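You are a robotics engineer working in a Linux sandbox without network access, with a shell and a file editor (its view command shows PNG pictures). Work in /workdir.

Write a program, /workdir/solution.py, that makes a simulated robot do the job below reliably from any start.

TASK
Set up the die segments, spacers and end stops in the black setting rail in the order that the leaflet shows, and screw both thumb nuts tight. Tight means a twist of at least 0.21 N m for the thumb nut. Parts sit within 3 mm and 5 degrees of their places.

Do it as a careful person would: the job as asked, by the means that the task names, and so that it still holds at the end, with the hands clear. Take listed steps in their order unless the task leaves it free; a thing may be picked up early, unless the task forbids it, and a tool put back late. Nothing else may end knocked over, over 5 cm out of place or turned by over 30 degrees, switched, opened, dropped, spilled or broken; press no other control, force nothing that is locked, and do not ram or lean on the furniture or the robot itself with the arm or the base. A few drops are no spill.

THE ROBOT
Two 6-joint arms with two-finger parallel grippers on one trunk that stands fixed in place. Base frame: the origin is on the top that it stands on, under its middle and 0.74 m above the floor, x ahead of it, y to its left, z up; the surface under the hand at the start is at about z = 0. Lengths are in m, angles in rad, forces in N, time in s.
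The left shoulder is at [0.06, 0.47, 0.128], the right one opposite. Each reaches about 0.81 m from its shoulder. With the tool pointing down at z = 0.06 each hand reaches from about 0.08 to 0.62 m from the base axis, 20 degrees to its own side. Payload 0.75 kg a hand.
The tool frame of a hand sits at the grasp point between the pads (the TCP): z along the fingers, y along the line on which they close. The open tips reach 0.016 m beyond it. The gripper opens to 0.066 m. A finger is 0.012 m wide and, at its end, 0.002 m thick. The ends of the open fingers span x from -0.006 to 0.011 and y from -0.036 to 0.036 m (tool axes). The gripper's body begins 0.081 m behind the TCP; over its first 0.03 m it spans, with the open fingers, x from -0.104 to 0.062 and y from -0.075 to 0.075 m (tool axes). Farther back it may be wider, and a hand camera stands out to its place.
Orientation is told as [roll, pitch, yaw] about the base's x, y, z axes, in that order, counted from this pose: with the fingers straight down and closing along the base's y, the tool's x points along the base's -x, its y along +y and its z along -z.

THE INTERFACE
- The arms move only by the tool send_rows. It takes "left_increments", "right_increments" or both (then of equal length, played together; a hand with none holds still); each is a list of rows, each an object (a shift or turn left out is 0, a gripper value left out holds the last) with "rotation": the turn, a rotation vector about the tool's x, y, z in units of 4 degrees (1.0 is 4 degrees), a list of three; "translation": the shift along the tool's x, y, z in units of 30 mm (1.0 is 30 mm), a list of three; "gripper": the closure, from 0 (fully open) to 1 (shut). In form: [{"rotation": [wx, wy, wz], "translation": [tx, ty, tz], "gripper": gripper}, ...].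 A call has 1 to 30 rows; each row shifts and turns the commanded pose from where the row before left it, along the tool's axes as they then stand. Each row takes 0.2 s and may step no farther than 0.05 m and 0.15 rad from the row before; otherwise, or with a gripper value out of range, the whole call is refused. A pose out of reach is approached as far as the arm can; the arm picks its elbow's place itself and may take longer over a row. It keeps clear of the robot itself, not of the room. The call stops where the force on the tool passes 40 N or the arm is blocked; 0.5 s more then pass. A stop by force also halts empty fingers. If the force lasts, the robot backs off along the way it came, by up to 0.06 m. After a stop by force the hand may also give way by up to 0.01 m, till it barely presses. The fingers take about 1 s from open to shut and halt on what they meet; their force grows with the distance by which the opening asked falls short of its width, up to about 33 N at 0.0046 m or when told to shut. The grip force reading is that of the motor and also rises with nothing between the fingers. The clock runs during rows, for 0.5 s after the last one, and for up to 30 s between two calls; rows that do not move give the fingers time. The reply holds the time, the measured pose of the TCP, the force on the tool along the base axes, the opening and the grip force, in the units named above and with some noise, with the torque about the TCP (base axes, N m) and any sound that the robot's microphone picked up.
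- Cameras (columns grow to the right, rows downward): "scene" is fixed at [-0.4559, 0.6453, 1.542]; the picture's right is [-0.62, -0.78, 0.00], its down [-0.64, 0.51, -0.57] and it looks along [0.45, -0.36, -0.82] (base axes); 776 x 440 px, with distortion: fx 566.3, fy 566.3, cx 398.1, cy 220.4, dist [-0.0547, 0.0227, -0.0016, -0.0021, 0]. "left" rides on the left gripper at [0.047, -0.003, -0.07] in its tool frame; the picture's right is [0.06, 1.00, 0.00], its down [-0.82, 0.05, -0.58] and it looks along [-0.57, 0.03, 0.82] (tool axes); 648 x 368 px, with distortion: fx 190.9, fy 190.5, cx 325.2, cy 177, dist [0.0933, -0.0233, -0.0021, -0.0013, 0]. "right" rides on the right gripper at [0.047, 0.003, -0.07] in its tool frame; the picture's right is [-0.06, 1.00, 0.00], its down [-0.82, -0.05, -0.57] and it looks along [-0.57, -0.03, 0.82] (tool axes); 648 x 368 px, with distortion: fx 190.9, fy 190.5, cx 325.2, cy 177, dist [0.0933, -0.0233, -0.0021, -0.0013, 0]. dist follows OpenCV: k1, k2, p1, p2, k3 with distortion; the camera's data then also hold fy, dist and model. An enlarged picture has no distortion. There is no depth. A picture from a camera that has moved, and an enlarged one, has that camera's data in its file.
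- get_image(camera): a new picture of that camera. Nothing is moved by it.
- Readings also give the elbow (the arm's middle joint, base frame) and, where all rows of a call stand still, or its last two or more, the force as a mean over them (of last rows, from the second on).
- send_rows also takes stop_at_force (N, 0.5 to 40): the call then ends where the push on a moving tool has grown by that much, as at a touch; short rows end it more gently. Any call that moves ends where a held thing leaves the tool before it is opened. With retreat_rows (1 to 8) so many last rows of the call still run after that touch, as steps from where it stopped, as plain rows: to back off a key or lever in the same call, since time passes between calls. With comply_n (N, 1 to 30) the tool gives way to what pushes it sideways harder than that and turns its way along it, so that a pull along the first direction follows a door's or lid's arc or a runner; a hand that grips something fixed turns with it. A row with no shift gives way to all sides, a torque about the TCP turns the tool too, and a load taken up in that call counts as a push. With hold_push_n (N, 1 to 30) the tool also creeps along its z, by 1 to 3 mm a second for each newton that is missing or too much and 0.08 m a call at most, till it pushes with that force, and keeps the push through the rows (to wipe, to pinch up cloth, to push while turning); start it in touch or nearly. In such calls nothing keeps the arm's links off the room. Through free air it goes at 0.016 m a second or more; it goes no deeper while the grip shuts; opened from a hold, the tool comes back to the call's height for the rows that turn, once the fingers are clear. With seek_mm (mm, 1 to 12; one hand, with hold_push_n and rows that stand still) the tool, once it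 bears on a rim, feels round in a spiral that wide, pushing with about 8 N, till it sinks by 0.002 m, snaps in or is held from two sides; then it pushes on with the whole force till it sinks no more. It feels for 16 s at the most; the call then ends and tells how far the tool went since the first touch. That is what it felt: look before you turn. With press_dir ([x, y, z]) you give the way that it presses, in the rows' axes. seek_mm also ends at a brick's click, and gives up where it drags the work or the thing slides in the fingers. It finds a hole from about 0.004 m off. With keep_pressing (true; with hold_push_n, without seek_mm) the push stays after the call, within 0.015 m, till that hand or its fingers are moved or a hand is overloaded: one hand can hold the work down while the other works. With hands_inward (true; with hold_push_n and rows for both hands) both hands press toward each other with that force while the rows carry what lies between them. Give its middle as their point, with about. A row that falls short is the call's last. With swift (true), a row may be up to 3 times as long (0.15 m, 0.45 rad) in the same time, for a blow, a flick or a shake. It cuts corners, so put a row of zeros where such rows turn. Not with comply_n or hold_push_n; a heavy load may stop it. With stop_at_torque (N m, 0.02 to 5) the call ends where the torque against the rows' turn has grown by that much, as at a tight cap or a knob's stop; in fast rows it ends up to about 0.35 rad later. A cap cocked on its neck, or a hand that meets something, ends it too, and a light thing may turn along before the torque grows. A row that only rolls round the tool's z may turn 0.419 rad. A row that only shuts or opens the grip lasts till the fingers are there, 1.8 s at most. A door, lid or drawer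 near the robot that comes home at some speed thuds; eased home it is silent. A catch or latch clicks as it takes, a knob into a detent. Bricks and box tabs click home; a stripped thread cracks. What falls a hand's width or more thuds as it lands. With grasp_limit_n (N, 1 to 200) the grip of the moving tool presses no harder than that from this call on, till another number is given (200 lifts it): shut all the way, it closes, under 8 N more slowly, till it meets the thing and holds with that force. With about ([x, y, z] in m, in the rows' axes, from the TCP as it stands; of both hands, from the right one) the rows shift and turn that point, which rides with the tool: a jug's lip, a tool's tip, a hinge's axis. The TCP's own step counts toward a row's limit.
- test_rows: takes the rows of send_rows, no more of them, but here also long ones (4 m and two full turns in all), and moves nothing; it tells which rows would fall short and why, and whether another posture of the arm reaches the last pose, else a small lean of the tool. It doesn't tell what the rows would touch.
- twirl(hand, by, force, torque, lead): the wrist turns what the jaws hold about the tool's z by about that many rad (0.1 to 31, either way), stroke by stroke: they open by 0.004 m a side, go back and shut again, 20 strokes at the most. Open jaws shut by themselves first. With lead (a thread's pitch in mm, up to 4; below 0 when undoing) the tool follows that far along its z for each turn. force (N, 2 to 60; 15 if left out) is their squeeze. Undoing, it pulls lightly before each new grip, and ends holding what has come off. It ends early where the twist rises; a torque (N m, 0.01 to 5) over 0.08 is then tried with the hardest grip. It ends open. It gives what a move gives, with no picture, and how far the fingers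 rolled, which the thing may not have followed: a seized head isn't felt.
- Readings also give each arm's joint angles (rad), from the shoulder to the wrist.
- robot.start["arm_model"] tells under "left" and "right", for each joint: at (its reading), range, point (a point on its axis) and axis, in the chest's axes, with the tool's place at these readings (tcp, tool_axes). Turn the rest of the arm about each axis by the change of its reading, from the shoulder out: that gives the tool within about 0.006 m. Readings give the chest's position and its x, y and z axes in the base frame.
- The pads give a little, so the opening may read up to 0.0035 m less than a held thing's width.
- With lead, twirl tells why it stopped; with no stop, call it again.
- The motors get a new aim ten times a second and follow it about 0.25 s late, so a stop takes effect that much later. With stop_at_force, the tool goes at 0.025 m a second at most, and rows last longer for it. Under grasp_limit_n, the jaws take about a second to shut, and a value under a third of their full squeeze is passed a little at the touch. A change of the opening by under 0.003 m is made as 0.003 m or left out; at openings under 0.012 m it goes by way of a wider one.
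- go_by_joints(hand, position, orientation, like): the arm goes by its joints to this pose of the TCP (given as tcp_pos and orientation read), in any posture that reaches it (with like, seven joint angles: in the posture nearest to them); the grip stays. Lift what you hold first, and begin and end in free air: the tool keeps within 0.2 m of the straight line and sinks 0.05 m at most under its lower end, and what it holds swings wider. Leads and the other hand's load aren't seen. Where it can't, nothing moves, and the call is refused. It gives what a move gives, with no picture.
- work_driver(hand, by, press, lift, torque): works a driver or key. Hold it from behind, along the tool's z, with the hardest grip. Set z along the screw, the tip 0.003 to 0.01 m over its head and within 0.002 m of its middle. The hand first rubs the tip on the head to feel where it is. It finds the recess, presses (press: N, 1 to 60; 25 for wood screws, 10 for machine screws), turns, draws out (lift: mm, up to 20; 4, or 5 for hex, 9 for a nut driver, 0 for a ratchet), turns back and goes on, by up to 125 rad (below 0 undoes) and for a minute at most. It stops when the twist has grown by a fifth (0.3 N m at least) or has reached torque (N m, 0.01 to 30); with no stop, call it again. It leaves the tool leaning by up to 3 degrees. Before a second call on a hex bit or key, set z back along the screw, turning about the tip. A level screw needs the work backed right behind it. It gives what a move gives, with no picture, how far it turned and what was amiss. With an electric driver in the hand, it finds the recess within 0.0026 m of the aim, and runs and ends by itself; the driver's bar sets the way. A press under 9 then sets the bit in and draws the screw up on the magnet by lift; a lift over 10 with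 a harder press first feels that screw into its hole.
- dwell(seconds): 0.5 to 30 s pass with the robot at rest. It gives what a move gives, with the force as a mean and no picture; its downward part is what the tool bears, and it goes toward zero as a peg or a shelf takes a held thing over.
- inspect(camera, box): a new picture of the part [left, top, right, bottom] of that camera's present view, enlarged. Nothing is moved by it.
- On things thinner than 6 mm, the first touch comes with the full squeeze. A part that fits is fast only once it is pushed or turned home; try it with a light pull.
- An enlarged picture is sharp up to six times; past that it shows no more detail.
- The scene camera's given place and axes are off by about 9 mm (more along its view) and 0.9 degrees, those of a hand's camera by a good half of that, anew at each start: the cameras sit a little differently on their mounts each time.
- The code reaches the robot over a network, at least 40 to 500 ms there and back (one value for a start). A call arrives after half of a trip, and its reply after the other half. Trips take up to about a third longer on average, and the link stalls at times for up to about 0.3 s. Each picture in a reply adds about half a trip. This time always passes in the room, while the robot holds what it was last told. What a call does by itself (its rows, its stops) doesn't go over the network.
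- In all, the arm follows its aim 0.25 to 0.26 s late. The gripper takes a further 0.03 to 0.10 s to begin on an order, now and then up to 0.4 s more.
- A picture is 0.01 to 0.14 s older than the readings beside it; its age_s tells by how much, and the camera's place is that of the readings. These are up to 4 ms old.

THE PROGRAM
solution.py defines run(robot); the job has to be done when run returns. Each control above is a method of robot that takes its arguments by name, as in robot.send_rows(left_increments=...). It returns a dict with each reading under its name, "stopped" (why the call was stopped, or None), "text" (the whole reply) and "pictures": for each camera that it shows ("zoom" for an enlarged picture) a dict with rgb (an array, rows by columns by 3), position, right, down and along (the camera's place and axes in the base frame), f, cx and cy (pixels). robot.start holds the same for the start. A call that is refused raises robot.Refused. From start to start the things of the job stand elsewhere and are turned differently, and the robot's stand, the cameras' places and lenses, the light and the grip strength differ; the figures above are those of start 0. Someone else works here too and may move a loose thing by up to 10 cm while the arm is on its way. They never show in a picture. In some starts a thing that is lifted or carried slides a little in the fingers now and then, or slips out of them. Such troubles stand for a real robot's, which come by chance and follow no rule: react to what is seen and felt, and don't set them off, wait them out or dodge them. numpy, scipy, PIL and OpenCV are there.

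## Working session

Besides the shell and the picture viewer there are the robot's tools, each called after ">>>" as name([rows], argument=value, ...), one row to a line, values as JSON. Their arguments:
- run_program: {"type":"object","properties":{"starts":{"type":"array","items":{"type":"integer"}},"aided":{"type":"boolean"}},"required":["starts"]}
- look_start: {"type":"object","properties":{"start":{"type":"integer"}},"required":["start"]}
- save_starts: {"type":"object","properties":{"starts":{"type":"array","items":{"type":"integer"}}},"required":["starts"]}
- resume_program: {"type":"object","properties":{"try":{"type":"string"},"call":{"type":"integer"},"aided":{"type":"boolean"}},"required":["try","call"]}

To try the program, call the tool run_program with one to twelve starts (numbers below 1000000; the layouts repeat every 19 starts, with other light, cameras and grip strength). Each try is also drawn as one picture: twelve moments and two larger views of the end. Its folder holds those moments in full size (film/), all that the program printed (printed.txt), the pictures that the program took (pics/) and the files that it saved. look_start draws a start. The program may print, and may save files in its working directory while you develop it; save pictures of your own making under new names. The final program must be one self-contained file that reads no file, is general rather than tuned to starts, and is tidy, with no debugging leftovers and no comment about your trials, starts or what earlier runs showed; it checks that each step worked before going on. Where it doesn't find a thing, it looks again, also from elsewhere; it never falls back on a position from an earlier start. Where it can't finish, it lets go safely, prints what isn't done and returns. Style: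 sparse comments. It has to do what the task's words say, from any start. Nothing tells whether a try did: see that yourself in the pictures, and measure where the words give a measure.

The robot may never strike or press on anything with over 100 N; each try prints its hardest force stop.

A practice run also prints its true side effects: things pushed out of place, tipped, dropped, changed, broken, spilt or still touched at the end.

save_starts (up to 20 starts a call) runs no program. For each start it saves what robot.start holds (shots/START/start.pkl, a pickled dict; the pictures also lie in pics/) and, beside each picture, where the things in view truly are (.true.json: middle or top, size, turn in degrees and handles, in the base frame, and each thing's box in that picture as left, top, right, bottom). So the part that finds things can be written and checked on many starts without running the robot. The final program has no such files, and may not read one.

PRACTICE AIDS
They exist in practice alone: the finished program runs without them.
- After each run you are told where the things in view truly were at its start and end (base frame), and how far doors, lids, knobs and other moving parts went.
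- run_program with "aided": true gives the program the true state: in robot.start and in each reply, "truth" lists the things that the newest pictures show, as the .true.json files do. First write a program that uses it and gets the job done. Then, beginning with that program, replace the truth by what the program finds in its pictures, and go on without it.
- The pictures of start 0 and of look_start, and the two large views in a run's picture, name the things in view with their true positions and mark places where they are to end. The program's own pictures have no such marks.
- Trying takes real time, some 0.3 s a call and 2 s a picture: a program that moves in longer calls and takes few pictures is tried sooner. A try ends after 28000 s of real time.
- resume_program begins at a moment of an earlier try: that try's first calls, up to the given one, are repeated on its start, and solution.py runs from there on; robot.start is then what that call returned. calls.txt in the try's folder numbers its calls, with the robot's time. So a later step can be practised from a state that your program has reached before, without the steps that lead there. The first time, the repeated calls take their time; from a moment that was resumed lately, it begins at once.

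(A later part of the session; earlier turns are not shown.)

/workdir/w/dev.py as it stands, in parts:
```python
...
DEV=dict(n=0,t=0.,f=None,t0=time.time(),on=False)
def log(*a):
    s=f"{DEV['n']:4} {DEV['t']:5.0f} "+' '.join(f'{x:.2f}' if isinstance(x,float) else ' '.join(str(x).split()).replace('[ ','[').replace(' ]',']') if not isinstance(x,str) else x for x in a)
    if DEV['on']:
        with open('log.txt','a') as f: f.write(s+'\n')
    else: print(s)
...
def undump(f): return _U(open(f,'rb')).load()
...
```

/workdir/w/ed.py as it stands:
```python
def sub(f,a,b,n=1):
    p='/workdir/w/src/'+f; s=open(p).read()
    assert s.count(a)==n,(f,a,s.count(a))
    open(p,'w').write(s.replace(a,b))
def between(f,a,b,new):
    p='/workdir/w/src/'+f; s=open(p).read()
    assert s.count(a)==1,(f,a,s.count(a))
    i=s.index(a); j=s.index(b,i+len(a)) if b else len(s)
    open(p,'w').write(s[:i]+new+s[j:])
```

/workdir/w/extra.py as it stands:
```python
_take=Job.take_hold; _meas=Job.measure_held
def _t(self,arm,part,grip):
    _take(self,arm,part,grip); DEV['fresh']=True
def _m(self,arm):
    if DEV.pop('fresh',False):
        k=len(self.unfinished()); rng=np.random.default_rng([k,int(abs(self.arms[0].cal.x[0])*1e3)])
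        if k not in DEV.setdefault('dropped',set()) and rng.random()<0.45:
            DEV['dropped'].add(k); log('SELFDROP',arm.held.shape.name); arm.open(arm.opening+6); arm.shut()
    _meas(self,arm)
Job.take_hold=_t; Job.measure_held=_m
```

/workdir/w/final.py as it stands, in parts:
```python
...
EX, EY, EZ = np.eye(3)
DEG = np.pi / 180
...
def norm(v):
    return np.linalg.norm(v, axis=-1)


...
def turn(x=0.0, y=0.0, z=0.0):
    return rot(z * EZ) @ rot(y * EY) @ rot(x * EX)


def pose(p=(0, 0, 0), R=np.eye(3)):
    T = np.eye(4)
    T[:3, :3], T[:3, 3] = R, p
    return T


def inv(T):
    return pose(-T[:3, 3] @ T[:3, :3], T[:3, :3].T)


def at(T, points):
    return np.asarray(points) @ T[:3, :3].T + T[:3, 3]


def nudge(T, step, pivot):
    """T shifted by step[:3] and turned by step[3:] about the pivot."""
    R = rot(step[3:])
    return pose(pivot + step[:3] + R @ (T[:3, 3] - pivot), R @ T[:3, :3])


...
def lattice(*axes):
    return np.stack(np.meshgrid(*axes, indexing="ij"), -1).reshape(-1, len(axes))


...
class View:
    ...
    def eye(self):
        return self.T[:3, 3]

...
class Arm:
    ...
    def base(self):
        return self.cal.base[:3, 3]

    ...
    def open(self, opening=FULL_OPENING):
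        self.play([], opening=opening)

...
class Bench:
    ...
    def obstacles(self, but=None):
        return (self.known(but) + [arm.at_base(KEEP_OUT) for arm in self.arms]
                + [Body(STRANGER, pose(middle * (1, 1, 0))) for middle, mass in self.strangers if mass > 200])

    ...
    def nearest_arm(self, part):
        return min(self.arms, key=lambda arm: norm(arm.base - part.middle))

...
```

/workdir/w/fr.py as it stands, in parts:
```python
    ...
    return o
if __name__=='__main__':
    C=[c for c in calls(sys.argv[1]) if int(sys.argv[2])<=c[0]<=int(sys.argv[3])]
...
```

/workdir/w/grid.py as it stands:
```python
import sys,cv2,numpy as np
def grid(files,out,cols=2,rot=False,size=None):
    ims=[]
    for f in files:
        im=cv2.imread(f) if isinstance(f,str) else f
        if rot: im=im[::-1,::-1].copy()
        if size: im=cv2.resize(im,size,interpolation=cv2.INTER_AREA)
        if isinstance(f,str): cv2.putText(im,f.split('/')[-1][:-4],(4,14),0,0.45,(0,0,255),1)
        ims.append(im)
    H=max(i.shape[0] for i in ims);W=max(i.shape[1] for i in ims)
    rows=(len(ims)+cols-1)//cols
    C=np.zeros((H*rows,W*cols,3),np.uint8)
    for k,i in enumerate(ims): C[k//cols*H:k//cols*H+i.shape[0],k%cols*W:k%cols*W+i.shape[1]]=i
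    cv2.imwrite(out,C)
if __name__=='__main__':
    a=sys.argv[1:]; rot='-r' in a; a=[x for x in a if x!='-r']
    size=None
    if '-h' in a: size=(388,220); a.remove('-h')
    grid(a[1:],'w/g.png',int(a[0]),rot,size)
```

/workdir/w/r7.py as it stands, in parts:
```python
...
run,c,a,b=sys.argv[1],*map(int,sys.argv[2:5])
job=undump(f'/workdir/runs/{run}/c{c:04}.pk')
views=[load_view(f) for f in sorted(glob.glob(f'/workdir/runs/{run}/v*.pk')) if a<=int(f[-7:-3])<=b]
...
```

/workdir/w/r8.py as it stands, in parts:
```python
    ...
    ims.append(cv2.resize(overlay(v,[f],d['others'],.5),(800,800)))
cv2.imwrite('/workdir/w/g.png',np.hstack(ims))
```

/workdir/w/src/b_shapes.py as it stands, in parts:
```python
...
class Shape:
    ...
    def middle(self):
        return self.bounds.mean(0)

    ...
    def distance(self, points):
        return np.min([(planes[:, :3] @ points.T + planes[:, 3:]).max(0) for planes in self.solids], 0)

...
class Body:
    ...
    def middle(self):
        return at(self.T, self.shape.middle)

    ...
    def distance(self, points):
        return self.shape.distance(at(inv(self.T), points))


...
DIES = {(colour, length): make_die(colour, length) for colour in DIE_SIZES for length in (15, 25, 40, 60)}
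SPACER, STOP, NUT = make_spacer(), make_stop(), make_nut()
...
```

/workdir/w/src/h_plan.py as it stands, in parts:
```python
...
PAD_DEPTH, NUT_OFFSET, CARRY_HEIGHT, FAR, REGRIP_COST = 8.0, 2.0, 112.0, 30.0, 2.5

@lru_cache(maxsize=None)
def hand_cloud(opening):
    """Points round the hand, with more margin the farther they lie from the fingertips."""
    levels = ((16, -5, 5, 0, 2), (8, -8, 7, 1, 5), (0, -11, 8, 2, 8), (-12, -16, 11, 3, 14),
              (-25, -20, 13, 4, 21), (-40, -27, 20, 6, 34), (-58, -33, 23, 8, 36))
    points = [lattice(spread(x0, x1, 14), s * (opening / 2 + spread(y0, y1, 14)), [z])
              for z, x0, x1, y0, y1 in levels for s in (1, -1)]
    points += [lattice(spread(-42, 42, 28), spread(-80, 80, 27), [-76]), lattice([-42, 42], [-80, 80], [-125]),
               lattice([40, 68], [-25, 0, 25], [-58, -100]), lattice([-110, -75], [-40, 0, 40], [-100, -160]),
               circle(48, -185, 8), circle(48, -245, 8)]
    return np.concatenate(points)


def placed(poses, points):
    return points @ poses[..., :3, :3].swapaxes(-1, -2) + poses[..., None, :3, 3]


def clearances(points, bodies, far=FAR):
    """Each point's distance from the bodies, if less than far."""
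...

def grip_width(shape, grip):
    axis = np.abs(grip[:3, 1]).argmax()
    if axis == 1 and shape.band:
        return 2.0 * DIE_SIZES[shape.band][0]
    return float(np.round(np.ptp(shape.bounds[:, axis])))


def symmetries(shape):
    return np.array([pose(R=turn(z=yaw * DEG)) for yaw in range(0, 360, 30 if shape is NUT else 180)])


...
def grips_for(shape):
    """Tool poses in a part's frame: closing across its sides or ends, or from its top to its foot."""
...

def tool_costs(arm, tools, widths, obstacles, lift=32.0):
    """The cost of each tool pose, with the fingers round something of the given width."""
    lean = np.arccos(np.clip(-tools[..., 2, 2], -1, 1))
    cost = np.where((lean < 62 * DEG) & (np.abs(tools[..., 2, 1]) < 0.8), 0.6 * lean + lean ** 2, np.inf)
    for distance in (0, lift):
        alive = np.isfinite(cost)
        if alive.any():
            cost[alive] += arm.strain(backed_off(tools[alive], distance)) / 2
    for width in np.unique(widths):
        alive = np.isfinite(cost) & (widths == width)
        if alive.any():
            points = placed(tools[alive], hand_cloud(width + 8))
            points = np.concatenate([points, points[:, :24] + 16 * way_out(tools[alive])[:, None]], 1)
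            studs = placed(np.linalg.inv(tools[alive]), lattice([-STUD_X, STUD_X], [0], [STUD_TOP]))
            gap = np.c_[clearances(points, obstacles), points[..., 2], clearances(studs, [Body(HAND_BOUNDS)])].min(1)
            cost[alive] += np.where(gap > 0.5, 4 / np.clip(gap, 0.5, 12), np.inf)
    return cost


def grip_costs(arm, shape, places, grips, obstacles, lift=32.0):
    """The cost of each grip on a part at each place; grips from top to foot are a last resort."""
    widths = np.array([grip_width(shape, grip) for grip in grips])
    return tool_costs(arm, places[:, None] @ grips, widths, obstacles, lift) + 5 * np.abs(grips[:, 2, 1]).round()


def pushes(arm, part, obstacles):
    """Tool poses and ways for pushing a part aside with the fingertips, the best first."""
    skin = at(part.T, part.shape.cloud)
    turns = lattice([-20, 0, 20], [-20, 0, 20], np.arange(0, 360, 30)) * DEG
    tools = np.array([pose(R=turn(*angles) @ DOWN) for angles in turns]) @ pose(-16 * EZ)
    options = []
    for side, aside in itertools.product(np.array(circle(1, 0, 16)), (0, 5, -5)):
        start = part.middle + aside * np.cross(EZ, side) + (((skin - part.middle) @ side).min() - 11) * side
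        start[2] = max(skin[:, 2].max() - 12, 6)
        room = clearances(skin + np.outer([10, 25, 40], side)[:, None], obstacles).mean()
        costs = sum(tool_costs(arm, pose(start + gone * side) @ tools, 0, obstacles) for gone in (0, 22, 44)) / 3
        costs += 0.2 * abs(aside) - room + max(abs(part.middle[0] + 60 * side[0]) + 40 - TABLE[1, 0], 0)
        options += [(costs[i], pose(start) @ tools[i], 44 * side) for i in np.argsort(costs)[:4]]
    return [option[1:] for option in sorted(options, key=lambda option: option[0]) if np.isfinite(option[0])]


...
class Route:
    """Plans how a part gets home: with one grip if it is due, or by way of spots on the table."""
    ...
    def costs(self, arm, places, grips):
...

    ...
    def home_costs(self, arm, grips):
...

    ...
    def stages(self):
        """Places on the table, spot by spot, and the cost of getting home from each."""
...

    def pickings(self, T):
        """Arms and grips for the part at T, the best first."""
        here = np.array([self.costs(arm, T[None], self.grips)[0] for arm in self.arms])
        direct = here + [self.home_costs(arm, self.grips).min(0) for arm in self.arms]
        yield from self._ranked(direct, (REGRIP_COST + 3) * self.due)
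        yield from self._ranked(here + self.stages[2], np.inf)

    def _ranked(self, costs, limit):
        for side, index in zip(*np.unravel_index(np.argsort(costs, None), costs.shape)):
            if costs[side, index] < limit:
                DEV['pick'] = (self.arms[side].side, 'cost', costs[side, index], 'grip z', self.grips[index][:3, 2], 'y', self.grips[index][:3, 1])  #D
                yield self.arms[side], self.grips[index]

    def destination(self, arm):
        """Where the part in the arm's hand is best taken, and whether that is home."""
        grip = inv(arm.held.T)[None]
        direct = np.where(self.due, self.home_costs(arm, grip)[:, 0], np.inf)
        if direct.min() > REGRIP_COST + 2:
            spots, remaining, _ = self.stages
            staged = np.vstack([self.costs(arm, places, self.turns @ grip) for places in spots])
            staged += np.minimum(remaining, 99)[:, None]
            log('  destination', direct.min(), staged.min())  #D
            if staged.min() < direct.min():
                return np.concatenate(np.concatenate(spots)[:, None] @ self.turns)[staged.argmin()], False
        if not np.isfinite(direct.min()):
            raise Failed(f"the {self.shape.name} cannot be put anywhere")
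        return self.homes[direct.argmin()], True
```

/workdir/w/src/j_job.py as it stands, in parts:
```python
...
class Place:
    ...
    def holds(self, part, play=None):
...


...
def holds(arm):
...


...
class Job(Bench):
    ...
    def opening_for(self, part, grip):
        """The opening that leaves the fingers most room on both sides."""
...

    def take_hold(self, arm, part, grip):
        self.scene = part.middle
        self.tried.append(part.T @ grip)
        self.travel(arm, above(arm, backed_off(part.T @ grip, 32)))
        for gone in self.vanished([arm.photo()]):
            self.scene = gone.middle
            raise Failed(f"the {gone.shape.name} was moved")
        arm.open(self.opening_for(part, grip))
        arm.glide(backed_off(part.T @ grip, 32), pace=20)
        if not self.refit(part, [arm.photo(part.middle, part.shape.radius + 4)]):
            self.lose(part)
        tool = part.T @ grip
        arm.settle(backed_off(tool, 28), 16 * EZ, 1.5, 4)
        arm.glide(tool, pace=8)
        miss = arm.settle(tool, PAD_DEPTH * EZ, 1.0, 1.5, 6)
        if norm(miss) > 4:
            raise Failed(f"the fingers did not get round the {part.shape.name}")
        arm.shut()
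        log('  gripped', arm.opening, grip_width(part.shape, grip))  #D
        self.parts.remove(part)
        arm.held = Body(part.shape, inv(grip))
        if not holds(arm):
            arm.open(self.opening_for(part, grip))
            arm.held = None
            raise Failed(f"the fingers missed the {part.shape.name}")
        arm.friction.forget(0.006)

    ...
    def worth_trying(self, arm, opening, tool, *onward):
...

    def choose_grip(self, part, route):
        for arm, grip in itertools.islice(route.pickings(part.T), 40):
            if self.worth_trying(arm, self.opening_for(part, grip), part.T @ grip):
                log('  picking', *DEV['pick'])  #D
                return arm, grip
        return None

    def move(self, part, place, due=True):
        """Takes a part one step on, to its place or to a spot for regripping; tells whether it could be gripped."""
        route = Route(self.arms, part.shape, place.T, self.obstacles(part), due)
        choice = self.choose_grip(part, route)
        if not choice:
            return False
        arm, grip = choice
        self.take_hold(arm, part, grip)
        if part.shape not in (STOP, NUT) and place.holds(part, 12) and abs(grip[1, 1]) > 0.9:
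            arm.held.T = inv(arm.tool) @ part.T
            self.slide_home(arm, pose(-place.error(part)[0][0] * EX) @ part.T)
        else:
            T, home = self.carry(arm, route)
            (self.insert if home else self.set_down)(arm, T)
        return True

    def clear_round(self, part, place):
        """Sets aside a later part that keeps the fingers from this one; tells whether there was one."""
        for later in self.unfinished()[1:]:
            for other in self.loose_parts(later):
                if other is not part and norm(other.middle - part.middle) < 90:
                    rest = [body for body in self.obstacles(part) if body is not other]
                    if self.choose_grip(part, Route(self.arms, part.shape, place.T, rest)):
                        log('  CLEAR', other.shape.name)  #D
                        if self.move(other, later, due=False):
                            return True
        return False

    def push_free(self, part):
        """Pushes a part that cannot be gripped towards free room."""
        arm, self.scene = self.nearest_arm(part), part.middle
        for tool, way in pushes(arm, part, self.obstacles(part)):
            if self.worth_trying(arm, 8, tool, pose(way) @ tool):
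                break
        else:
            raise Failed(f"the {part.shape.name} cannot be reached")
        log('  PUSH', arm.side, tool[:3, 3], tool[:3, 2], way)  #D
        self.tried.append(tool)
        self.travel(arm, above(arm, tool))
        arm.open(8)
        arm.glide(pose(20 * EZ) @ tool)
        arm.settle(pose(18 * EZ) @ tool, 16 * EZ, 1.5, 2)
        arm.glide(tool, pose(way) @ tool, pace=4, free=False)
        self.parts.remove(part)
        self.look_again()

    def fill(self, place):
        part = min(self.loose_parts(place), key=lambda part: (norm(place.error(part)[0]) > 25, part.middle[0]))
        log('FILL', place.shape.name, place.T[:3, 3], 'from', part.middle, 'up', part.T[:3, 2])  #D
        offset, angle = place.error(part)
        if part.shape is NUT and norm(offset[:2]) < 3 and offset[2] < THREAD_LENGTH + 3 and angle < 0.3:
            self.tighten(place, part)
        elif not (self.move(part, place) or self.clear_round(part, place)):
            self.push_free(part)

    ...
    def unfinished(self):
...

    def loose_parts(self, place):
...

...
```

```bash
cd /workdir && export OMP_NUM_THREADS=1 OPENBLAS_NUM_THREADS=1 && grep "FILL\|PUSH\|picking" runs/029_start20/log.txt | awk '($1>=258 && $1<=560) || $1>=894' | cut -c1-150 | head -28; cat w/q4.py; cat w/r3.py; grep -n "def drag" -A22 w/src_019/j_job.py; grep -h -A0 "DRAG" runs/01*/log.txt | head
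```

```text
 270   532 FILL yellow 40 mm die segment [-121.2 0. 13.] from [-467.7 -131.3 12.] up [-0.9 -0.5 -0.1]
 300   541   PUSH left [-418.4 -135.8 29.8] [-0.2 -0.3 -0.9] [-43.2 8.6 0.]
 316   581 FILL yellow 40 mm die segment [-121.2 0. 13.] from [-502.9 -128.4 12.2] up [-0.8 -0.6 -0.1]
 337   592   PUSH left [-556.4 -127.7 29.2] [0.3 -0.3 -0.9] [43.2 8.6 0.]
 353   627 FILL yellow 40 mm die segment [-121.2 0. 13.] from [-474.2 -125.5 12.7] up [-0.8 -0.6 -0.1]
 387   639   PUSH left [-425.6 -129.9 30.8] [-0.2 -0.3 -0.9] [-43.2 8.6 0.]
 403   676 FILL yellow 40 mm die segment [-121.2 0. 13.] from [-506.6 -127.8 12.1] up [-0.6 -0.8 -0.1]
 437   689   PUSH left [-547.4 -114.2 29.9] [-0. -0.3 -0.9] [43.2 -8.6 0.]
 451   723 FILL yellow 40 mm die segment [-121.2 0. 13.] from [-475.9 -134.6 11.8] up [-0.4 -0.9 -0.1]
 467   765 FILL yellow 40 mm die segment [-121.2 0. 13.] from [-475.9 -134.6 11.8] up [-0.4 -0.9 -0.1]
 496   775   PUSH left [-439.3 -131.4 29.6] [-0. -0.3 -0.9] [-43.2 8.6 0.]
 511   805 FILL yellow 40 mm die segment [-121.2 0. 13.] from [-511.9 -135.7 11.7] up [-0. -1. -0.1]
 514   805   picking left cost 13.57 grip z [-0. -0.8 0.6] y [-1. 0. 0.]
 551   892 FILL yellow 40 mm die segment [-121.2 0. 13.] from [-178.5 -146.9 11.6] up [-0.6 -0.8 -0.1]
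 551   892   picking left cost 8.00 grip z [-0. -0.9 -0.5] y [1. -0. 0.]
 916  1459 FILL green 15 mm die segment [67.3 0. 13.] from [398.4 -90.1 8.] up [1. 0.2 0.]
 918  1480   PUSH right [351.3 -81.8 20.1] [0.3 -0.3 -0.9] [43.2 -8.6 0.]
 935  1517 FILL green 15 mm die segment [67.3 0. 13.] from [434.6 -90.9 7.2] up [0.9 0.4 0.]
 937  1540   PUSH right [475.8 -104.2 22.] [0. 0. -1.] [-43.2 8.6 0.]
 954  1574 FILL green 15 mm die segment [67.3 0. 13.] from [407.7 -79.2 8.9] up [1. 0. 0.]
 956  1594   PUSH right [361. -87.4 21.] [0.3 -0. -0.9] [43.2 8.6 0.]
 983  1650 FILL green 15 mm die segment [67.3 0. 13.] from [444.3 -80. 7.2] up [1. 0. -0.]
 985  1672   PUSH right [493.2 -76.4 21.] [-0.3 0. -0.9] [-43.2 -8.6 0.]
1003  1714 FILL green 15 mm die segment [67.3 0. 13.] from [409. -82.3 7.8] up [1. -0.2 0.]
1012  1746 FILL green 15 mm die segment [67.3 0. 13.] from [409. -82.3 7.8] up [1. -0.2 0.]
1022  1780 FILL green 15 mm die segment [67.3 0. 13.] from [409. -82.3 7.8] up [1. -0.2 0.]
1032  1812 FILL green 15 mm die segment [67.3 0. 13.] from [409. -82.3 7.8] up [1. -0.2 0.]
1042  1850 FILL green 15 mm die segment [67.3 0. 13.] from [409. -82.3 7.8] up [1. -0.2 0.]
exec(open('/workdir/w/lib.py').read())
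import subprocess
# q4.py RUN x y z radius from to : crops round a point
R='/workdir/runs/'+sys.argv[1]+'/'; p=np.array([float(a) for a in sys.argv[2:5]]); rad=float(sys.argv[5]); a,b=int(sys.argv[6]),int(sys.argv[7])
vs=[load_view(f) for f in sorted(glob.glob(R+'v*.pk')) if a<=int(f[-7:-3])<=b]
vs=[v for v in vs if v.sees(p+8*sphere(8)).all()]
vs.sort(key=lambda v:-v.f/norm(p-v.eye)); ch=[]
for v in vs:
    if all(unit(v.eye-p)@unit(c.eye-p)<.97 for c in ch): ch.append(v)
ims=[]
for v in ch[:int(sys.argv[8]) if len(sys.argv)>8 else 6]:
    u=v.project(p); r=rad*v.f/norm(p-v.eye); M=np.array([[180/r,0,180-u[0]*180/r],[0,180/r,180-u[1]*180/r]])
    im=cv2.warpAffine((255*(v.rgb[...,::-1]/255.)**.6).astype(np.uint8),M,(360,360),flags=cv2.INTER_CUBIC)
    cv2.imwrite(f'/tmp/{v.n}.png',im[::-1,::-1]); ims.append(f'/tmp/{v.n}.png')
subprocess.run(['python3','/workdir/w/grid.py','3']+ims)
exec(open('/workdir/w/lib.py').read())
job=undump('/workdir/runs/020_start16/c0388.pk'); arm=job.arms[1]
for name,x in (('spacer',330),('green 25',460),('end stop',442),('thumb',533)):
    part=[p for p in job.parts if p.shape.name.startswith(name) and abs(p.middle[0]-x)<20][0]
    print(part.middle,arm.base)
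    for skip in (None,STOP):
        g=grips_for(part.shape); c=grip_costs(arm,part.shape,part.T[None],g,[b for b in job.obstacles(part) if b.shape is not skip])[0]
        print('grips',np.isfinite(c).sum(),np.sort(c)[:5])
    t=time.time(); o=pushes(arm,part,job.obstacles(part)); print(name,len(o),time.time()-t)
    for T,w in o[:12:3]: print('  ',T[:3,3],T[:3,2],T[:3,0],w)
265:    def drag(self, part):
266-        """Draws a part that cannot be gripped towards free room, with the fingertips on its top."""
267-        self.scene = part.middle
268-        for arm, tool, way in drags(self.arms, part, self.obstacles(part)):
269-            if self.untried(tool):
270-                break
271-        else:
272-            raise Failed(f"the {part.shape.name} cannot be reached")
273-        log('  DRAG', arm.side, tool[:3, 3], tool[:3, 2], way)  #D
274-        self.tried.append(tool)
275-        self.travel(arm, above(arm, tool))
276-        arm.open(8)
277-        arm.glide(backed_off(tool, 12))
278-        arm.settle(backed_off(tool, 4), 16 * EZ, 1.5, 1.5)
279-        arm.glide(pose(-5 * EZ) @ tool, pose(way - 5 * EZ) @ tool, pace=3, free=False)
280-        self.rise(arm)
281-        self.parts.remove(part)
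282-        self.look_again()
283-
284-    def untried(self, tool):
285-        return sum(norm(apart(tool, old) / (8, 8, 8, 0.3, 0.3, 0.3)) < 1 for old in self.tried) < 2
286-
287-    def fill(self, place):
 170   306   DRAG left [-154.5 128. 46.4] [0. 0. -1.] [-9.1 -33.8 0.]
```

```bash
cd /workdir && export OMP_NUM_THREADS=1 OPENBLAS_NUM_THREADS=1 && for s in 16 35 54 92; do echo == $s; grep "FILL green 25\|PUSH\|CLEAR" runs/023_start$s/log.txt | uniq -f2 | cut -c1-130 | sed 's/ mm die segment \[[^]]*\]//' | tail -n 7; done; cat > w/r10.py <<'E'
exec(open('/workdir/w/lib.py').read())
CASES=[('029_start20',270),('029_start20',316),('029_start20',916),('029_start20',1012)]
for s in (16,35,54,92):
    seen=[]
    for l in open(f'/workdir/runs/023_start{s}/log.txt'):
        if 'FILL green 25' in l and l.split('from')[1] not in seen and os.path.exists(f'/workdir/runs/023_start{s}/c{int(l.split()[0]):04}.pk'):
            seen.append(l.split('from')[1]); 
            if len(seen)<3: CASES.append((f'023_start{s}',int(l.split()[0])))
def cases():
    for run,c in CASES:
        job=undump(f'/workdir/runs/{run}/c{c:04}.pk'); place=job.unfinished()[0]; part=job.loose_parts(place)[0]
        yield run,c,job,place,part,job.nearest_arm(part)
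def plan(job,part,arm,extra=()):
    im=np.full((400,480,3),255,np.uint8); P=lambda p:np.int32((np.atleast_2d(p)[:,:2]-(arm.base[0],-100))*(1.3,-1.3)+(240,200))
    for b in job.obstacles():
        for c in b.shape.corners: cv2.polylines(im,[cv2.convexHull(P(at(b.T,c)))],True,(0,0,255) if b is part else (0,0,0) if b in job.parts else (160,160,160))
    cv2.polylines(im,[P(np.array([[s*600,y] for s,y in ((1,300),(1,-400),(-1,-400),(-1,300))]))],False,(0,150,0))
    for T,w in extra: t=at(T,16*EZ); cv2.arrowedLine(im,P(t)[0],P(t+w)[0],(255,0,0))
    return im
if __name__=='__main__' and len(sys.argv)==1:
  ims=[]
  for run,c,job,place,part,arm in cases():
    g=grips_for(part.shape); loose=[p for pl in job.unfinished() for p in job.loose_parts(pl)]
    r=[np.sort(grip_costs(arm,part.shape,part.T[None],g,o)[0]) for o in (job.obstacles(part),[b for b in job.obstacles(part) if b not in loose])]
    print(run,c,part.middle,'r',int(norm((part.middle-arm.base)[:2])),[(int(np.isfinite(x).sum()),round(x[0],1)) for x in r])
    ims.append(plan(job,part,arm)); cv2.putText(ims[-1],f'{run} {c}',(5,15),0,.5,(0,0,0))
  ims+=[ims[0]*0]*(-len(ims)%4); cv2.imwrite('/workdir/w/g.png',np.vstack([np.hstack(ims[i:i+4]) for i in range(0,len(ims),4)]))
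E
python3 w/r10.py
```

```text
== 16
 448   625 FILL green 25 from [437.5 -113.4 53.8] up [0. -0. 1.]
 468   671 FILL green 25 from [439.1 -88.4 24.9] up [-0. 0.7 0.7]
 471   689   CLEAR end stop
 496   725 FILL green 25 from [439.1 -88.4 24.9] up [-0. 0.7 0.7]
 529   779 FILL green 25 from [22.2 -66.7 13.] up [0. 1. -0.]
 548   809 FILL green 25 from [22. -104.2 12.9] up [-1. 0.2 -0.]
 568   839 FILL green 25 from [242.1 -139.5 30.9] up [-0. 0. 1.]
== 35
 419   640 FILL green 25 from [438. -112.9 54.] up [0. 0. 1.]
 449   718 FILL green 25 from [480.9 -81.6 12.3] up [1. -0. -0.]
 459   734   PUSH right [531.4 -83.4 26.9] [-0.5 -0.1 -0.9] [-43.2 8.6 0.]
 484   784 FILL green 25 from [449. -84.2 13.6] up [1. 0.2 0.]
== 54
 406   603 FILL green 25 from [438.3 -113. 53.8] up [0. -0. 1.]
 418   629 FILL green 25 from [470.3 -89.7 13.2] up [-0.9 -0.4 -0.]
== 92
 456   727 FILL green 25 from [437.8 -113. 54.] up [0. 0. 1.]
 467   755 FILL green 25 from [487.2 -80.2 12.8] up [-1. 0. -0.]
 473   770   PUSH right [535.1 -83.5 28.2] [-0.3 -0.3 -0.9] [-43.2 8.6 0.]
 490   808 FILL green 25 from [448.2 -79.7 13.7] up [-1. -0. -0.]
029_start20 270 [-467.7 -131.3   12. ] r 131 [(1, 2.6), (1, 2.6)]
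029_start20 316 [-502.9 -128.4   12.2] r 130 [(0, inf), (0, inf)]
029_start20 916 [398.4 -90.1   8. ] r 168 [(0, inf), (0, inf)]
029_start20 1012 [409.  -82.3   7.8] r 174 [(0, inf), (0, inf)]
023_start16 448 [ 437.5 -113.4   53.8] r 90 [(0, inf), (0, inf)]
023_start16 468 [439.1 -88.4  24.9] r 115 [(1, 2.3), (4, 1.0)]
023_start35 419 [ 438.  -112.9   54. ] r 91 [(0, inf), (0, inf)]
023_start35 449 [480.9 -81.6  12.3] r 129 [(0, inf), (0, inf)]
023_start54 406 [ 438.3 -113.    53.8] r 91 [(0, inf), (0, inf)]
023_start54 418 [470.3 -89.7  13.2] r 118 [(0, inf), (0, inf)]
023_start92 456 [ 437.8 -113.    54. ] r 91 [(0, inf), (0, inf)]
023_start92 467 [487.2 -80.2  12.8] r 132 [(0, inf), (0, inf)]
```

View /workdir/w/g.png

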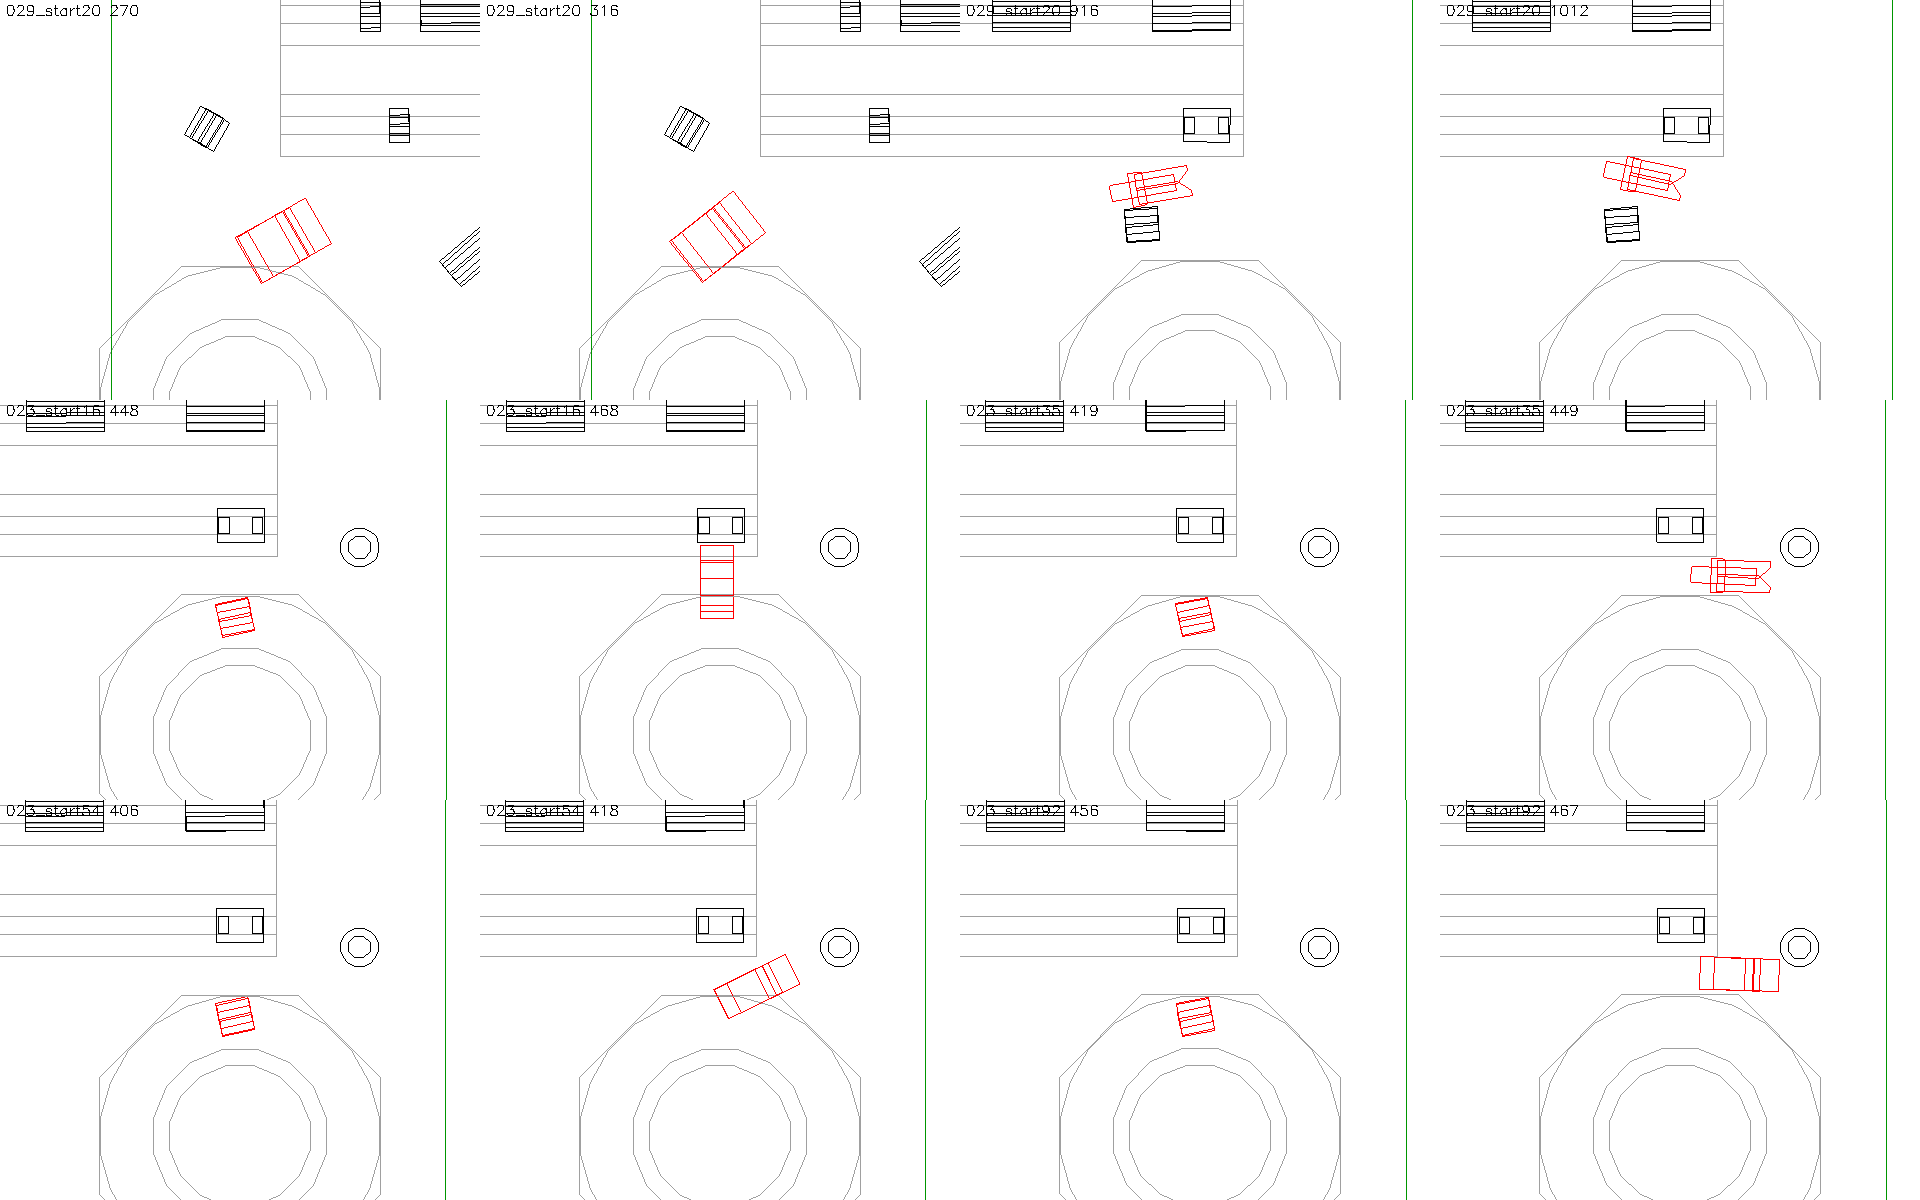

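```bash
cd /workdir && export OMP_NUM_THREADS=1 OPENBLAS_NUM_THREADS=1 && cat > w/r11.py <<'E'
import sys; sys.argv.append('x')
exec(open('/workdir/w/r10.py').read())
for run,c,job,place,part,arm in cases():
    if part.middle[2]>50: continue
    g=grips_for(part.shape); loose=[p for pl in job.unfinished() for p in job.loose_parts(pl)]
    V=lattice([-22,-11,0,11,22],[0,-5],[-20,-10,0,10,20],[-15,0,15])
    M=np.array([pose((x,0,z+12),turn(x=l*DEG,z=w*DEG))@pose(-12*EZ) for x,z,l,w in V])
    G=(g[:,None]@M); ok=part.shape.distance(placed(G.reshape(-1,4,4),np.array([[0,0,11.]]))[:,0]).reshape(G.shape[:2])<0
    print(run,c,part.middle,ok.sum())
    for o in (job.obstacles(part),[b for b in job.obstacles(part) if b not in loose]):
        t=time.time(); C=np.full(ok.shape,np.inf); C[ok]=grip_costs(arm,part.shape,part.T[None],G[ok],o)[0]
        for name,m in (('plain',(V[:,2]==0)&(V[:,3]==0)),('lean10',(abs(V[:,2])<=10)&(V[:,3]==0)),('lean20',V[:,3]==0),('all',V[:,0]<99)):
            D=np.where(m,C,np.inf); i,j=np.unravel_index(D.argmin(),D.shape); print('  ',name,np.isfinite(D).sum(),round(D.min(),1),V[j] if np.isfinite(D.min()) else '',end='')
        print(' t',round(time.time()-t,1))
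E
python3 w/r11.py
```

```text
029_start20 270 [-467.7 -131.3   12. ] 17640
   plain 11 0.8 [-22  -5   0   0]   lean10 33 0.8 [-22  -5   0   0]   lean20 46 0.8 [-22  -5   0   0]   all 141 0.8 [-22  -5   0   0] t 0.3
   plain 12 0.8 [-22  -5   0   0]   lean10 35 0.8 [-22  -5   0   0]   lean20 51 0.8 [-22  -5   0   0]   all 156 0.8 [-22  -5   0   0] t 0.2
029_start20 316 [-502.9 -128.4   12.2] 17640
   plain 6 1.5 [-11  -5   0   0]   lean10 21 1.4 [-22  -5  10   0]   lean20 24 1.4 [-22  -5  10   0]   all 69 1.0 [-22  -5   0 -15] t 0.3
   plain 6 1.5 [-11  -5   0   0]   lean10 22 1.3 [ 0 -5 10  0]   lean20 37 1.3 [ 0 -5 10  0]   all 125 0.9 [-11  -5  10 -15] t 0.2
029_start20 916 [398.4 -90.1   8. ] 14304
   plain 0 inf    lean10 0 inf    lean20 0 inf    all 3 6.9 [ 11  -5 -10  15] t 0.3
   plain 17 1.7 [-22  -5   0   0]   lean10 20 1.7 [-22  -5   0   0]   lean20 20 1.7 [-22  -5   0   0]   all 62 1.5 [-22  -5   0  15] t 0.2
029_start20 1012 [409.  -82.3   7.8] 14304
   plain 0 inf    lean10 0 inf    lean20 0 inf    all 0 inf  t 0.3
   plain 1 6.7 [11 -5  0  0]   lean10 1 6.7 [11 -5  0  0]   lean20 1 6.7 [11 -5  0  0]   all 4 6.7 [11 -5  0  0] t 0.2
023_start16 468 [439.1 -88.4  24.9] 18792
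   plain 2 2.3 [0 0 0 0]   lean10 8 2.3 [0 0 0 0]   lean20 14 2.3 [0 0 0 0]   all 32 1.5 [ 0 -5 10 15] t 0.3
   plain 15 0.7 [ 0 -5  0  0]   lean10 40 0.7 [ 0 -5  0  0]   lean20 69 0.7 [ 0 -5  0  0]   all 192 0.7 [ 0 -5  0  0] t 0.3
023_start35 449 [480.9 -81.6  12.3] 18792
   plain 0 inf    lean10 6 2.4 [11 -5 10  0]   lean20 23 1.7 [ 0 -5 20  0]   all 66 1.5 [  0  -5  20 -15] t 0.4
   plain 2 7.9 [11 -5  0  0]   lean10 13 2.4 [11 -5 10  0]   lean20 35 1.7 [ 0 -5 20  0]   all 89 1.5 [  0  -5  20 -15] t 0.3
023_start54 418 [470.3 -89.7  13.2] 18792
   plain 2 4.0 [-11  -5   0   0]   lean10 6 2.0 [-22  -5  10   0]   lean20 6 2.0 [-22  -5  10   0]   all 18 2.0 [-22  -5  10   0] t 0.3
   plain 2 4.0 [-11  -5   0   0]   lean10 7 2.0 [-22  -5  10   0]   lean20 8 2.0 [-22  -5  10   0]   all 29 1.5 [-22  -5   0 -15] t 0.3
023_start92 467 [487.2 -80.2  12.8] 18792
   plain 1 3.7 [ 0 -5  0  0]   lean10 8 2.3 [11  0 10  0]   lean20 37 1.6 [ 0 -5 20  0]   all 100 1.1 [  0  -5  20 -15] t 0.3
   plain 3 3.3 [ 0 -5  0  0]   lean10 22 1.8 [ 0 -5 10  0]   lean20 59 1.5 [ 0 -5 20  0]   all 147 1.1 [  0  -5  20 -15] t 0.3
```

```bash
cd /workdir && export OMP_NUM_THREADS=1 OPENBLAS_NUM_THREADS=1 && python3 - <<'E'
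exec(open('/workdir/w/ed.py').read())
f='h_plan.py'
between(f,'def grip_width(','def symmetries(','''def grip_width(shape, grips):
    """How wide a part is between the pads."""
    x, y, z = np.moveaxis(placed(np.linalg.inv(grips), shape.skin[0]), -1, 0)
    y = y * ((np.abs(x) < 5) & (np.abs(z) < 16))
    return np.round(np.ptp(y, axis=-1))


''')
sub(f,'''def tool_costs(''','''@lru_cache(maxsize=None)
def cramped_grips(shape):
    """Shallow, off-centre and leaning grips, each with its seat once shut, the plain grip behind it and its cost."""
    variants = []
    for x, z, lean in lattice([-20, -10, 0, 10, 20], [0, -5], [-20, -10, 0, 10, 20]):
        askew = nudge(np.eye(4), np.r_[0, 0, 0, lean * DEG * EX], 10 * EZ)
        seats = grips_for(shape) @ pose((x, 0, z))
        for i in np.flatnonzero(shape.distance(placed(seats, 11 * EZ[None])[:, 0]) < 0):
            variants.append((seats[i] @ askew, seats[i], i, 0.004 * x ** 2 - 0.1 * z + 0.05 * abs(lean)))
    return [np.array(column) for column in zip(*variants)]


def tool_costs(''')
sub(f,'''    widths = np.array([grip_width(shape, grip) for grip in grips])
    return tool_costs(arm, places[:, None] @ grips, widths, obstacles, lift) + 5 * np.abs(grips[:, 2, 1]).round()''','''    costs = tool_costs(arm, places[:, None] @ grips, grip_width(shape, grips), obstacles, lift)
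    return costs + 5 * np.abs(grips[:, 2, 1]).round()''')
between(f,'    def pickings(','    def destination(','''    def pickings(self, T):
        """Arms, grips and seats for the part at T, the best first."""
        here = np.array([self.costs(arm, T[None], self.grips)[0] for arm in self.arms])
        direct = here + [self.home_costs(arm, self.grips).min(0) for arm in self.arms]
        yield from self._ranked(direct, self.grips, self.grips, (REGRIP_COST + 3) * self.due)
        yield from self._ranked(here + self.stages[2], self.grips, self.grips)

    def cramped_pickings(self, T):
        grips, seats, plain, extra = cramped_grips(self.shape)
        here = np.array([self.costs(arm, T[None], grips)[0] for arm in self.arms])
        return self._ranked(here + extra + 0.3 * self.stages[2][:, plain], grips, seats)

    def _ranked(self, costs, grips, seats, limit=np.inf):
        for side, index in zip(*np.unravel_index(np.argsort(costs, None), costs.shape)):
            if costs[side, index] < limit:
                DEV['pick'] = (self.arms[side].side, 'cost', costs[side, index], 'grip z', grips[index][:3, 2], 'y', grips[index][:3, 1], *(['CRAMPED', at(grips[index], 11 * EZ)] if grips is not seats else []))  #D
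                yield self.arms[side], grips[index], seats[index]

''')
f='j_job.py'
sub(f,'def take_hold(self, arm, part, grip):','def take_hold(self, arm, part, grip, seat):')
sub(f,'''arm.opening, grip_width(part.shape, grip))  #D''','''arm.opening, grip_width(part.shape, seat))  #D''')
sub(f,'arm.held = Body(part.shape, inv(grip))','arm.held = Body(part.shape, inv(seat))')
between(f,'    def choose_grip(','''        if part.shape not in (STOP, NUT) and place.holds(part, 12)''','''    def move(self, part, place, pickings=Route.pickings, due=True):
        """Takes a part one step on, to its place or to a spot for regripping; tells whether it could be gripped."""
        route = Route(self.arms, part.shape, place.T, self.obstacles(part), due)
        for arm, grip, seat in itertools.islice(pickings(route, part.T), 60):
            if self.worth_trying(arm, self.opening_for(part, grip), part.T @ grip):
                break
        else:
            return False
        log('  picking', *DEV['pick'])  #D
        self.take_hold(arm, part, grip, seat)
''')
between(f,'    def clear_round(','    def push_free(','''    def clear_round(self, part):
        """Sets aside the nearest of the later parts that crowd this one; tells whether there was one."""
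        skin = at(part.T, part.shape.cloud)
        others = {other: later for later in self.unfinished() for other in self.loose_parts(later) if other is not part}
        gaps = {other: other.distance(skin).min() for other in others}
        return any(gaps[other] < 50 and self.move(other, others[other], due=False) for other in sorted(gaps, key=gaps.get))

''')
sub(f,'''        elif not (self.move(part, place) or self.clear_round(part, place)):''','''        elif not (self.move(part, place) or self.clear_round(part) or self.move(part, place, Route.cramped_pickings)):''')
E
cat w/ed.py; cat > w/r11.py <<'E'
import sys; sys.argv.append('x')
exec(open('/workdir/w/r10.py').read())
for s in (DIES['yellow',40],DIES['green',15],SPACER,STOP,NUT):
    g=grips_for(s); w=grip_width(s,g)[:len(g)//len(symmetries(s))].astype(int); print(s.name[:9],w[:19],w[36:55],w[72:84], grip_width(s,g[0]))
for run,c,job,place,part,arm in cases():
    loose=[p for pl in job.unfinished() for p in job.loose_parts(pl)]
    r=Route(job.arms,part.shape,place.T,[b for b in job.obstacles(part) if b not in loose]); t=time.time()
    n=len(list(r.cramped_pickings(part.T))); next(r.cramped_pickings(part.T),0); print(run,c,n,round(time.time()-t,1),*(DEV['pick'] if n else ()))
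E
python3 w/r11.py | cut -c1-220
```

```text
def sub(f,a,b,n=1):
    p='/workdir/w/src/'+f; s=open(p).read()
    assert s.count(a)==n,(f,a,s.count(a))
    open(p,'w').write(s.replace(a,b))
def between(f,a,b,new):
    p='/workdir/w/src/'+f; s=open(p).read()
    assert s.count(a)==1,(f,a,s.count(a))
    i=s.index(a); j=s.index(b,i+len(a)) if b else len(s)
    open(p,'w').write(s[:i]+new+s[j:])
yellow 40 [16 16 16 16 16 16 16 16 16 16 26 26 26 26 26 26 26 26 26] [40 40 40 40 40 40 40 40 40 40 40 40 40 40 40 40 40 40 40] [61 61 61 61 61 61 60 61 61 61 61 61] 16.0
green 15  [24 24 24 24 24 24 24 24 24 24 24 26 26 26 26 26 26 26 26] [15 15 15 15 15 15 15 15 15 15 15 15 15 15 15 15 15 15 15] [61 61 61 61 60 56 56 56 60 61 61 61] 24.0
spacer [26 26 26 26 26 26 26 26 26 26 26 26 26 26 26 26 26 26 26] [20 20 20 20 20 20 20 20 20 20 20 20 20 20 20 20 20 20 20] [43 43 43 43 43 43 43 43 43 43 43 43] 26.0
end stop [26 26 26 26 26 26 26 26 26 26 26 26 26 26 26 26 26 26 26] [36 36 36 36 36 36 36 36 36 36 36 36 36 36 36 36 36 36 36] [] 26.0
thumb nut [29 29 29 29 29 29 29 29 29 29 29 29 29 29 29 29 29 29 29] [18 18 18 18] [] 29.0
029_start20 270 47 1.9 left cost 5.22503118340361 grip z [-0.  -0.9  0.5] y [-1.  0.  0.] CRAMPED [ 0.   0.2 13.8]
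029_start20 316 30 1.8 left cost 5.770452441333319 grip z [-0.  -0.8  0.6] y [-1.  0.  0.] CRAMPED [-0.  -1.8 12.4]
029_start20 916 11 2.6 right cost 7.287222087871191 grip z [ 1. -0. -0.] y [-0. -1.  0.] CRAMPED [-1.  0. 11.]
029_start20 1012 0 2.5
023_start16 448 0 2.8
023_start16 468 105 2.7 right cost 2.4514619898706083 grip z [ 0.   0.5 -0.9] y [-1.  0.  0.] CRAMPED [-0.  -0.5 41.4]
023_start35 419 0 2.7
023_start35 449 35 2.8 right cost 5.166029064050866 grip z [ 0.6 -0.2 -0.8] y [-0.1 -1.   0.1] CRAMPED [-3.9 -0.2 44. ]
023_start54 406 0 2.7
023_start54 418 5 2.7 right cost 7.537579938549369 grip z [ 0.2 -0.9  0.3] y [-1.  -0.2  0.1] CRAMPED [ 0.2 -1.2  6.4]
023_start92 456 0 2.7
023_start92 467 56 2.7 right cost 6.391536055987203 grip z [ 0.3 -0.8  0.5] y [-0.9 -0.3  0.2] CRAMPED [ 0.3  5.2 22.5]
```

```bash
cd /workdir && export OMP_NUM_THREADS=1 OPENBLAS_NUM_THREADS=1 && python3 - <<'E'
exec(open('/workdir/w/ed.py').read())
f='h_plan.py'
sub(f,'''        room = clearances(skin + np.outer([10, 25, 40], side)[:, None], obstacles).mean()
''','''        ahead = np.array([pose(gone * side) @ part.T for gone in (33, 66, 99)])
        grips = np.isfinite(grip_costs(arm, part.shape, ahead, grips_for(part.shape), obstacles)).sum(1)
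        gaps = clearances(skin + np.outer([10, 25, 40], side)[:, None], obstacles)
        gain = gaps.mean() + np.minimum(grips, 12).mean() * (gaps.min() > -8)
''')
sub(f,'0.2 * abs(aside) - room +','0.2 * abs(aside) - gain +')
E
mv w/extra.py w/extra_drop.py; w/mk.sh 7 runs/023_start35/c0449.pk
```

```text
(no output)
```

>>> resume_program(try="023_start35", call=449, aided=true)

```text
start 35: the program ran to its end; ended at 915 s after 171 calls; force stops 0; side effects: none; picture: runs/030_start35/film.png
truly, at the start (base frame, m): end stop middle [0.218, 0.412, 0.047], turned -90.0 degrees; long yellow die segment middle [0.381, 0.385, 0.031], turned 124.0 degrees; short yellow die segment middle [0.217, 0.349, 0.044], turned -90.0 degrees; middle yellow die segment middle [0.33, 0.151, 0.031], turned -87.0 degrees; spacer block middle [0.263, 0.488, 0.022], turned 12.0 degrees; middle blue die segment middle [0.372, -0.199, 0.031], turned 25.0 degrees; long blue die segment middle [0.368, 0.07, 0.031], turned -18.0 degrees; short blue die segment middle [0.302, 0.371, 0.044], turned -90.0 degrees; short green die segment middle [0.218, -0.408, 0.044], turned -90.0 degrees; middle green die segment middle [0.145, -0.468, 0.054], turned 100.0 degrees; long green die segment middle [0.384, -0.136, 0.031], turned 2.0 degrees; end stop middle [0.218, -0.472, 0.047], turned -90.0 degrees; thumb nut middle [0.142, 0.001, 0.009], turned -5.0 degrees; thumb nut middle [0.201, -0.563, 0.009], turned 150.0 degrees; longest green die segment middle [0.303, -0.46, 0.044], turned -90.0 degrees; longest blue die segment middle [0.303, -0.337, 0.044], turned -90.0 degrees
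truly, at the end (base frame, m): end stop middle [0.26, 0.129, 0.047], turned -90.0 degrees; long yellow die segment middle [0.26, 0.091, 0.044], turned 90.0 degrees; short yellow die segment middle [0.26, 0.064, 0.044], turned -90.0 degrees; middle yellow die segment middle [0.26, 0.044, 0.044], turned -90.0 degrees; spacer block middle [0.26, 0.021, 0.035], turned 90.0 degrees; middle blue die segment middle [0.26, -0.001, 0.044], turned -90.0 degrees; long blue die segment middle [0.26, -0.034, 0.044], turned -90.0 degrees; short blue die segment middle [0.26, -0.061, 0.044], turned -90.0 degrees; spacer block middle [0.26, -0.08, 0.035], turned -90.0 degrees; short green die segment middle [0.26, -0.098, 0.044], turned -90.0 degrees; middle green die segment middle [0.173, -0.477, 0.013], turned 108.0 degrees; long green die segment middle [0.384, -0.136, 0.031], turned 2.0 degrees; end stop middle [0.12, -0.281, 0.027], turned 70.0 degrees; thumb nut middle [0.26, 0.13, 0.083], turned -22.0 degrees; thumb nut middle [0.293, -0.575, 0.009], turned 155.0 degrees; longest green die segment middle [0.303, -0.46, 0.044], turned -90.0 degrees
```

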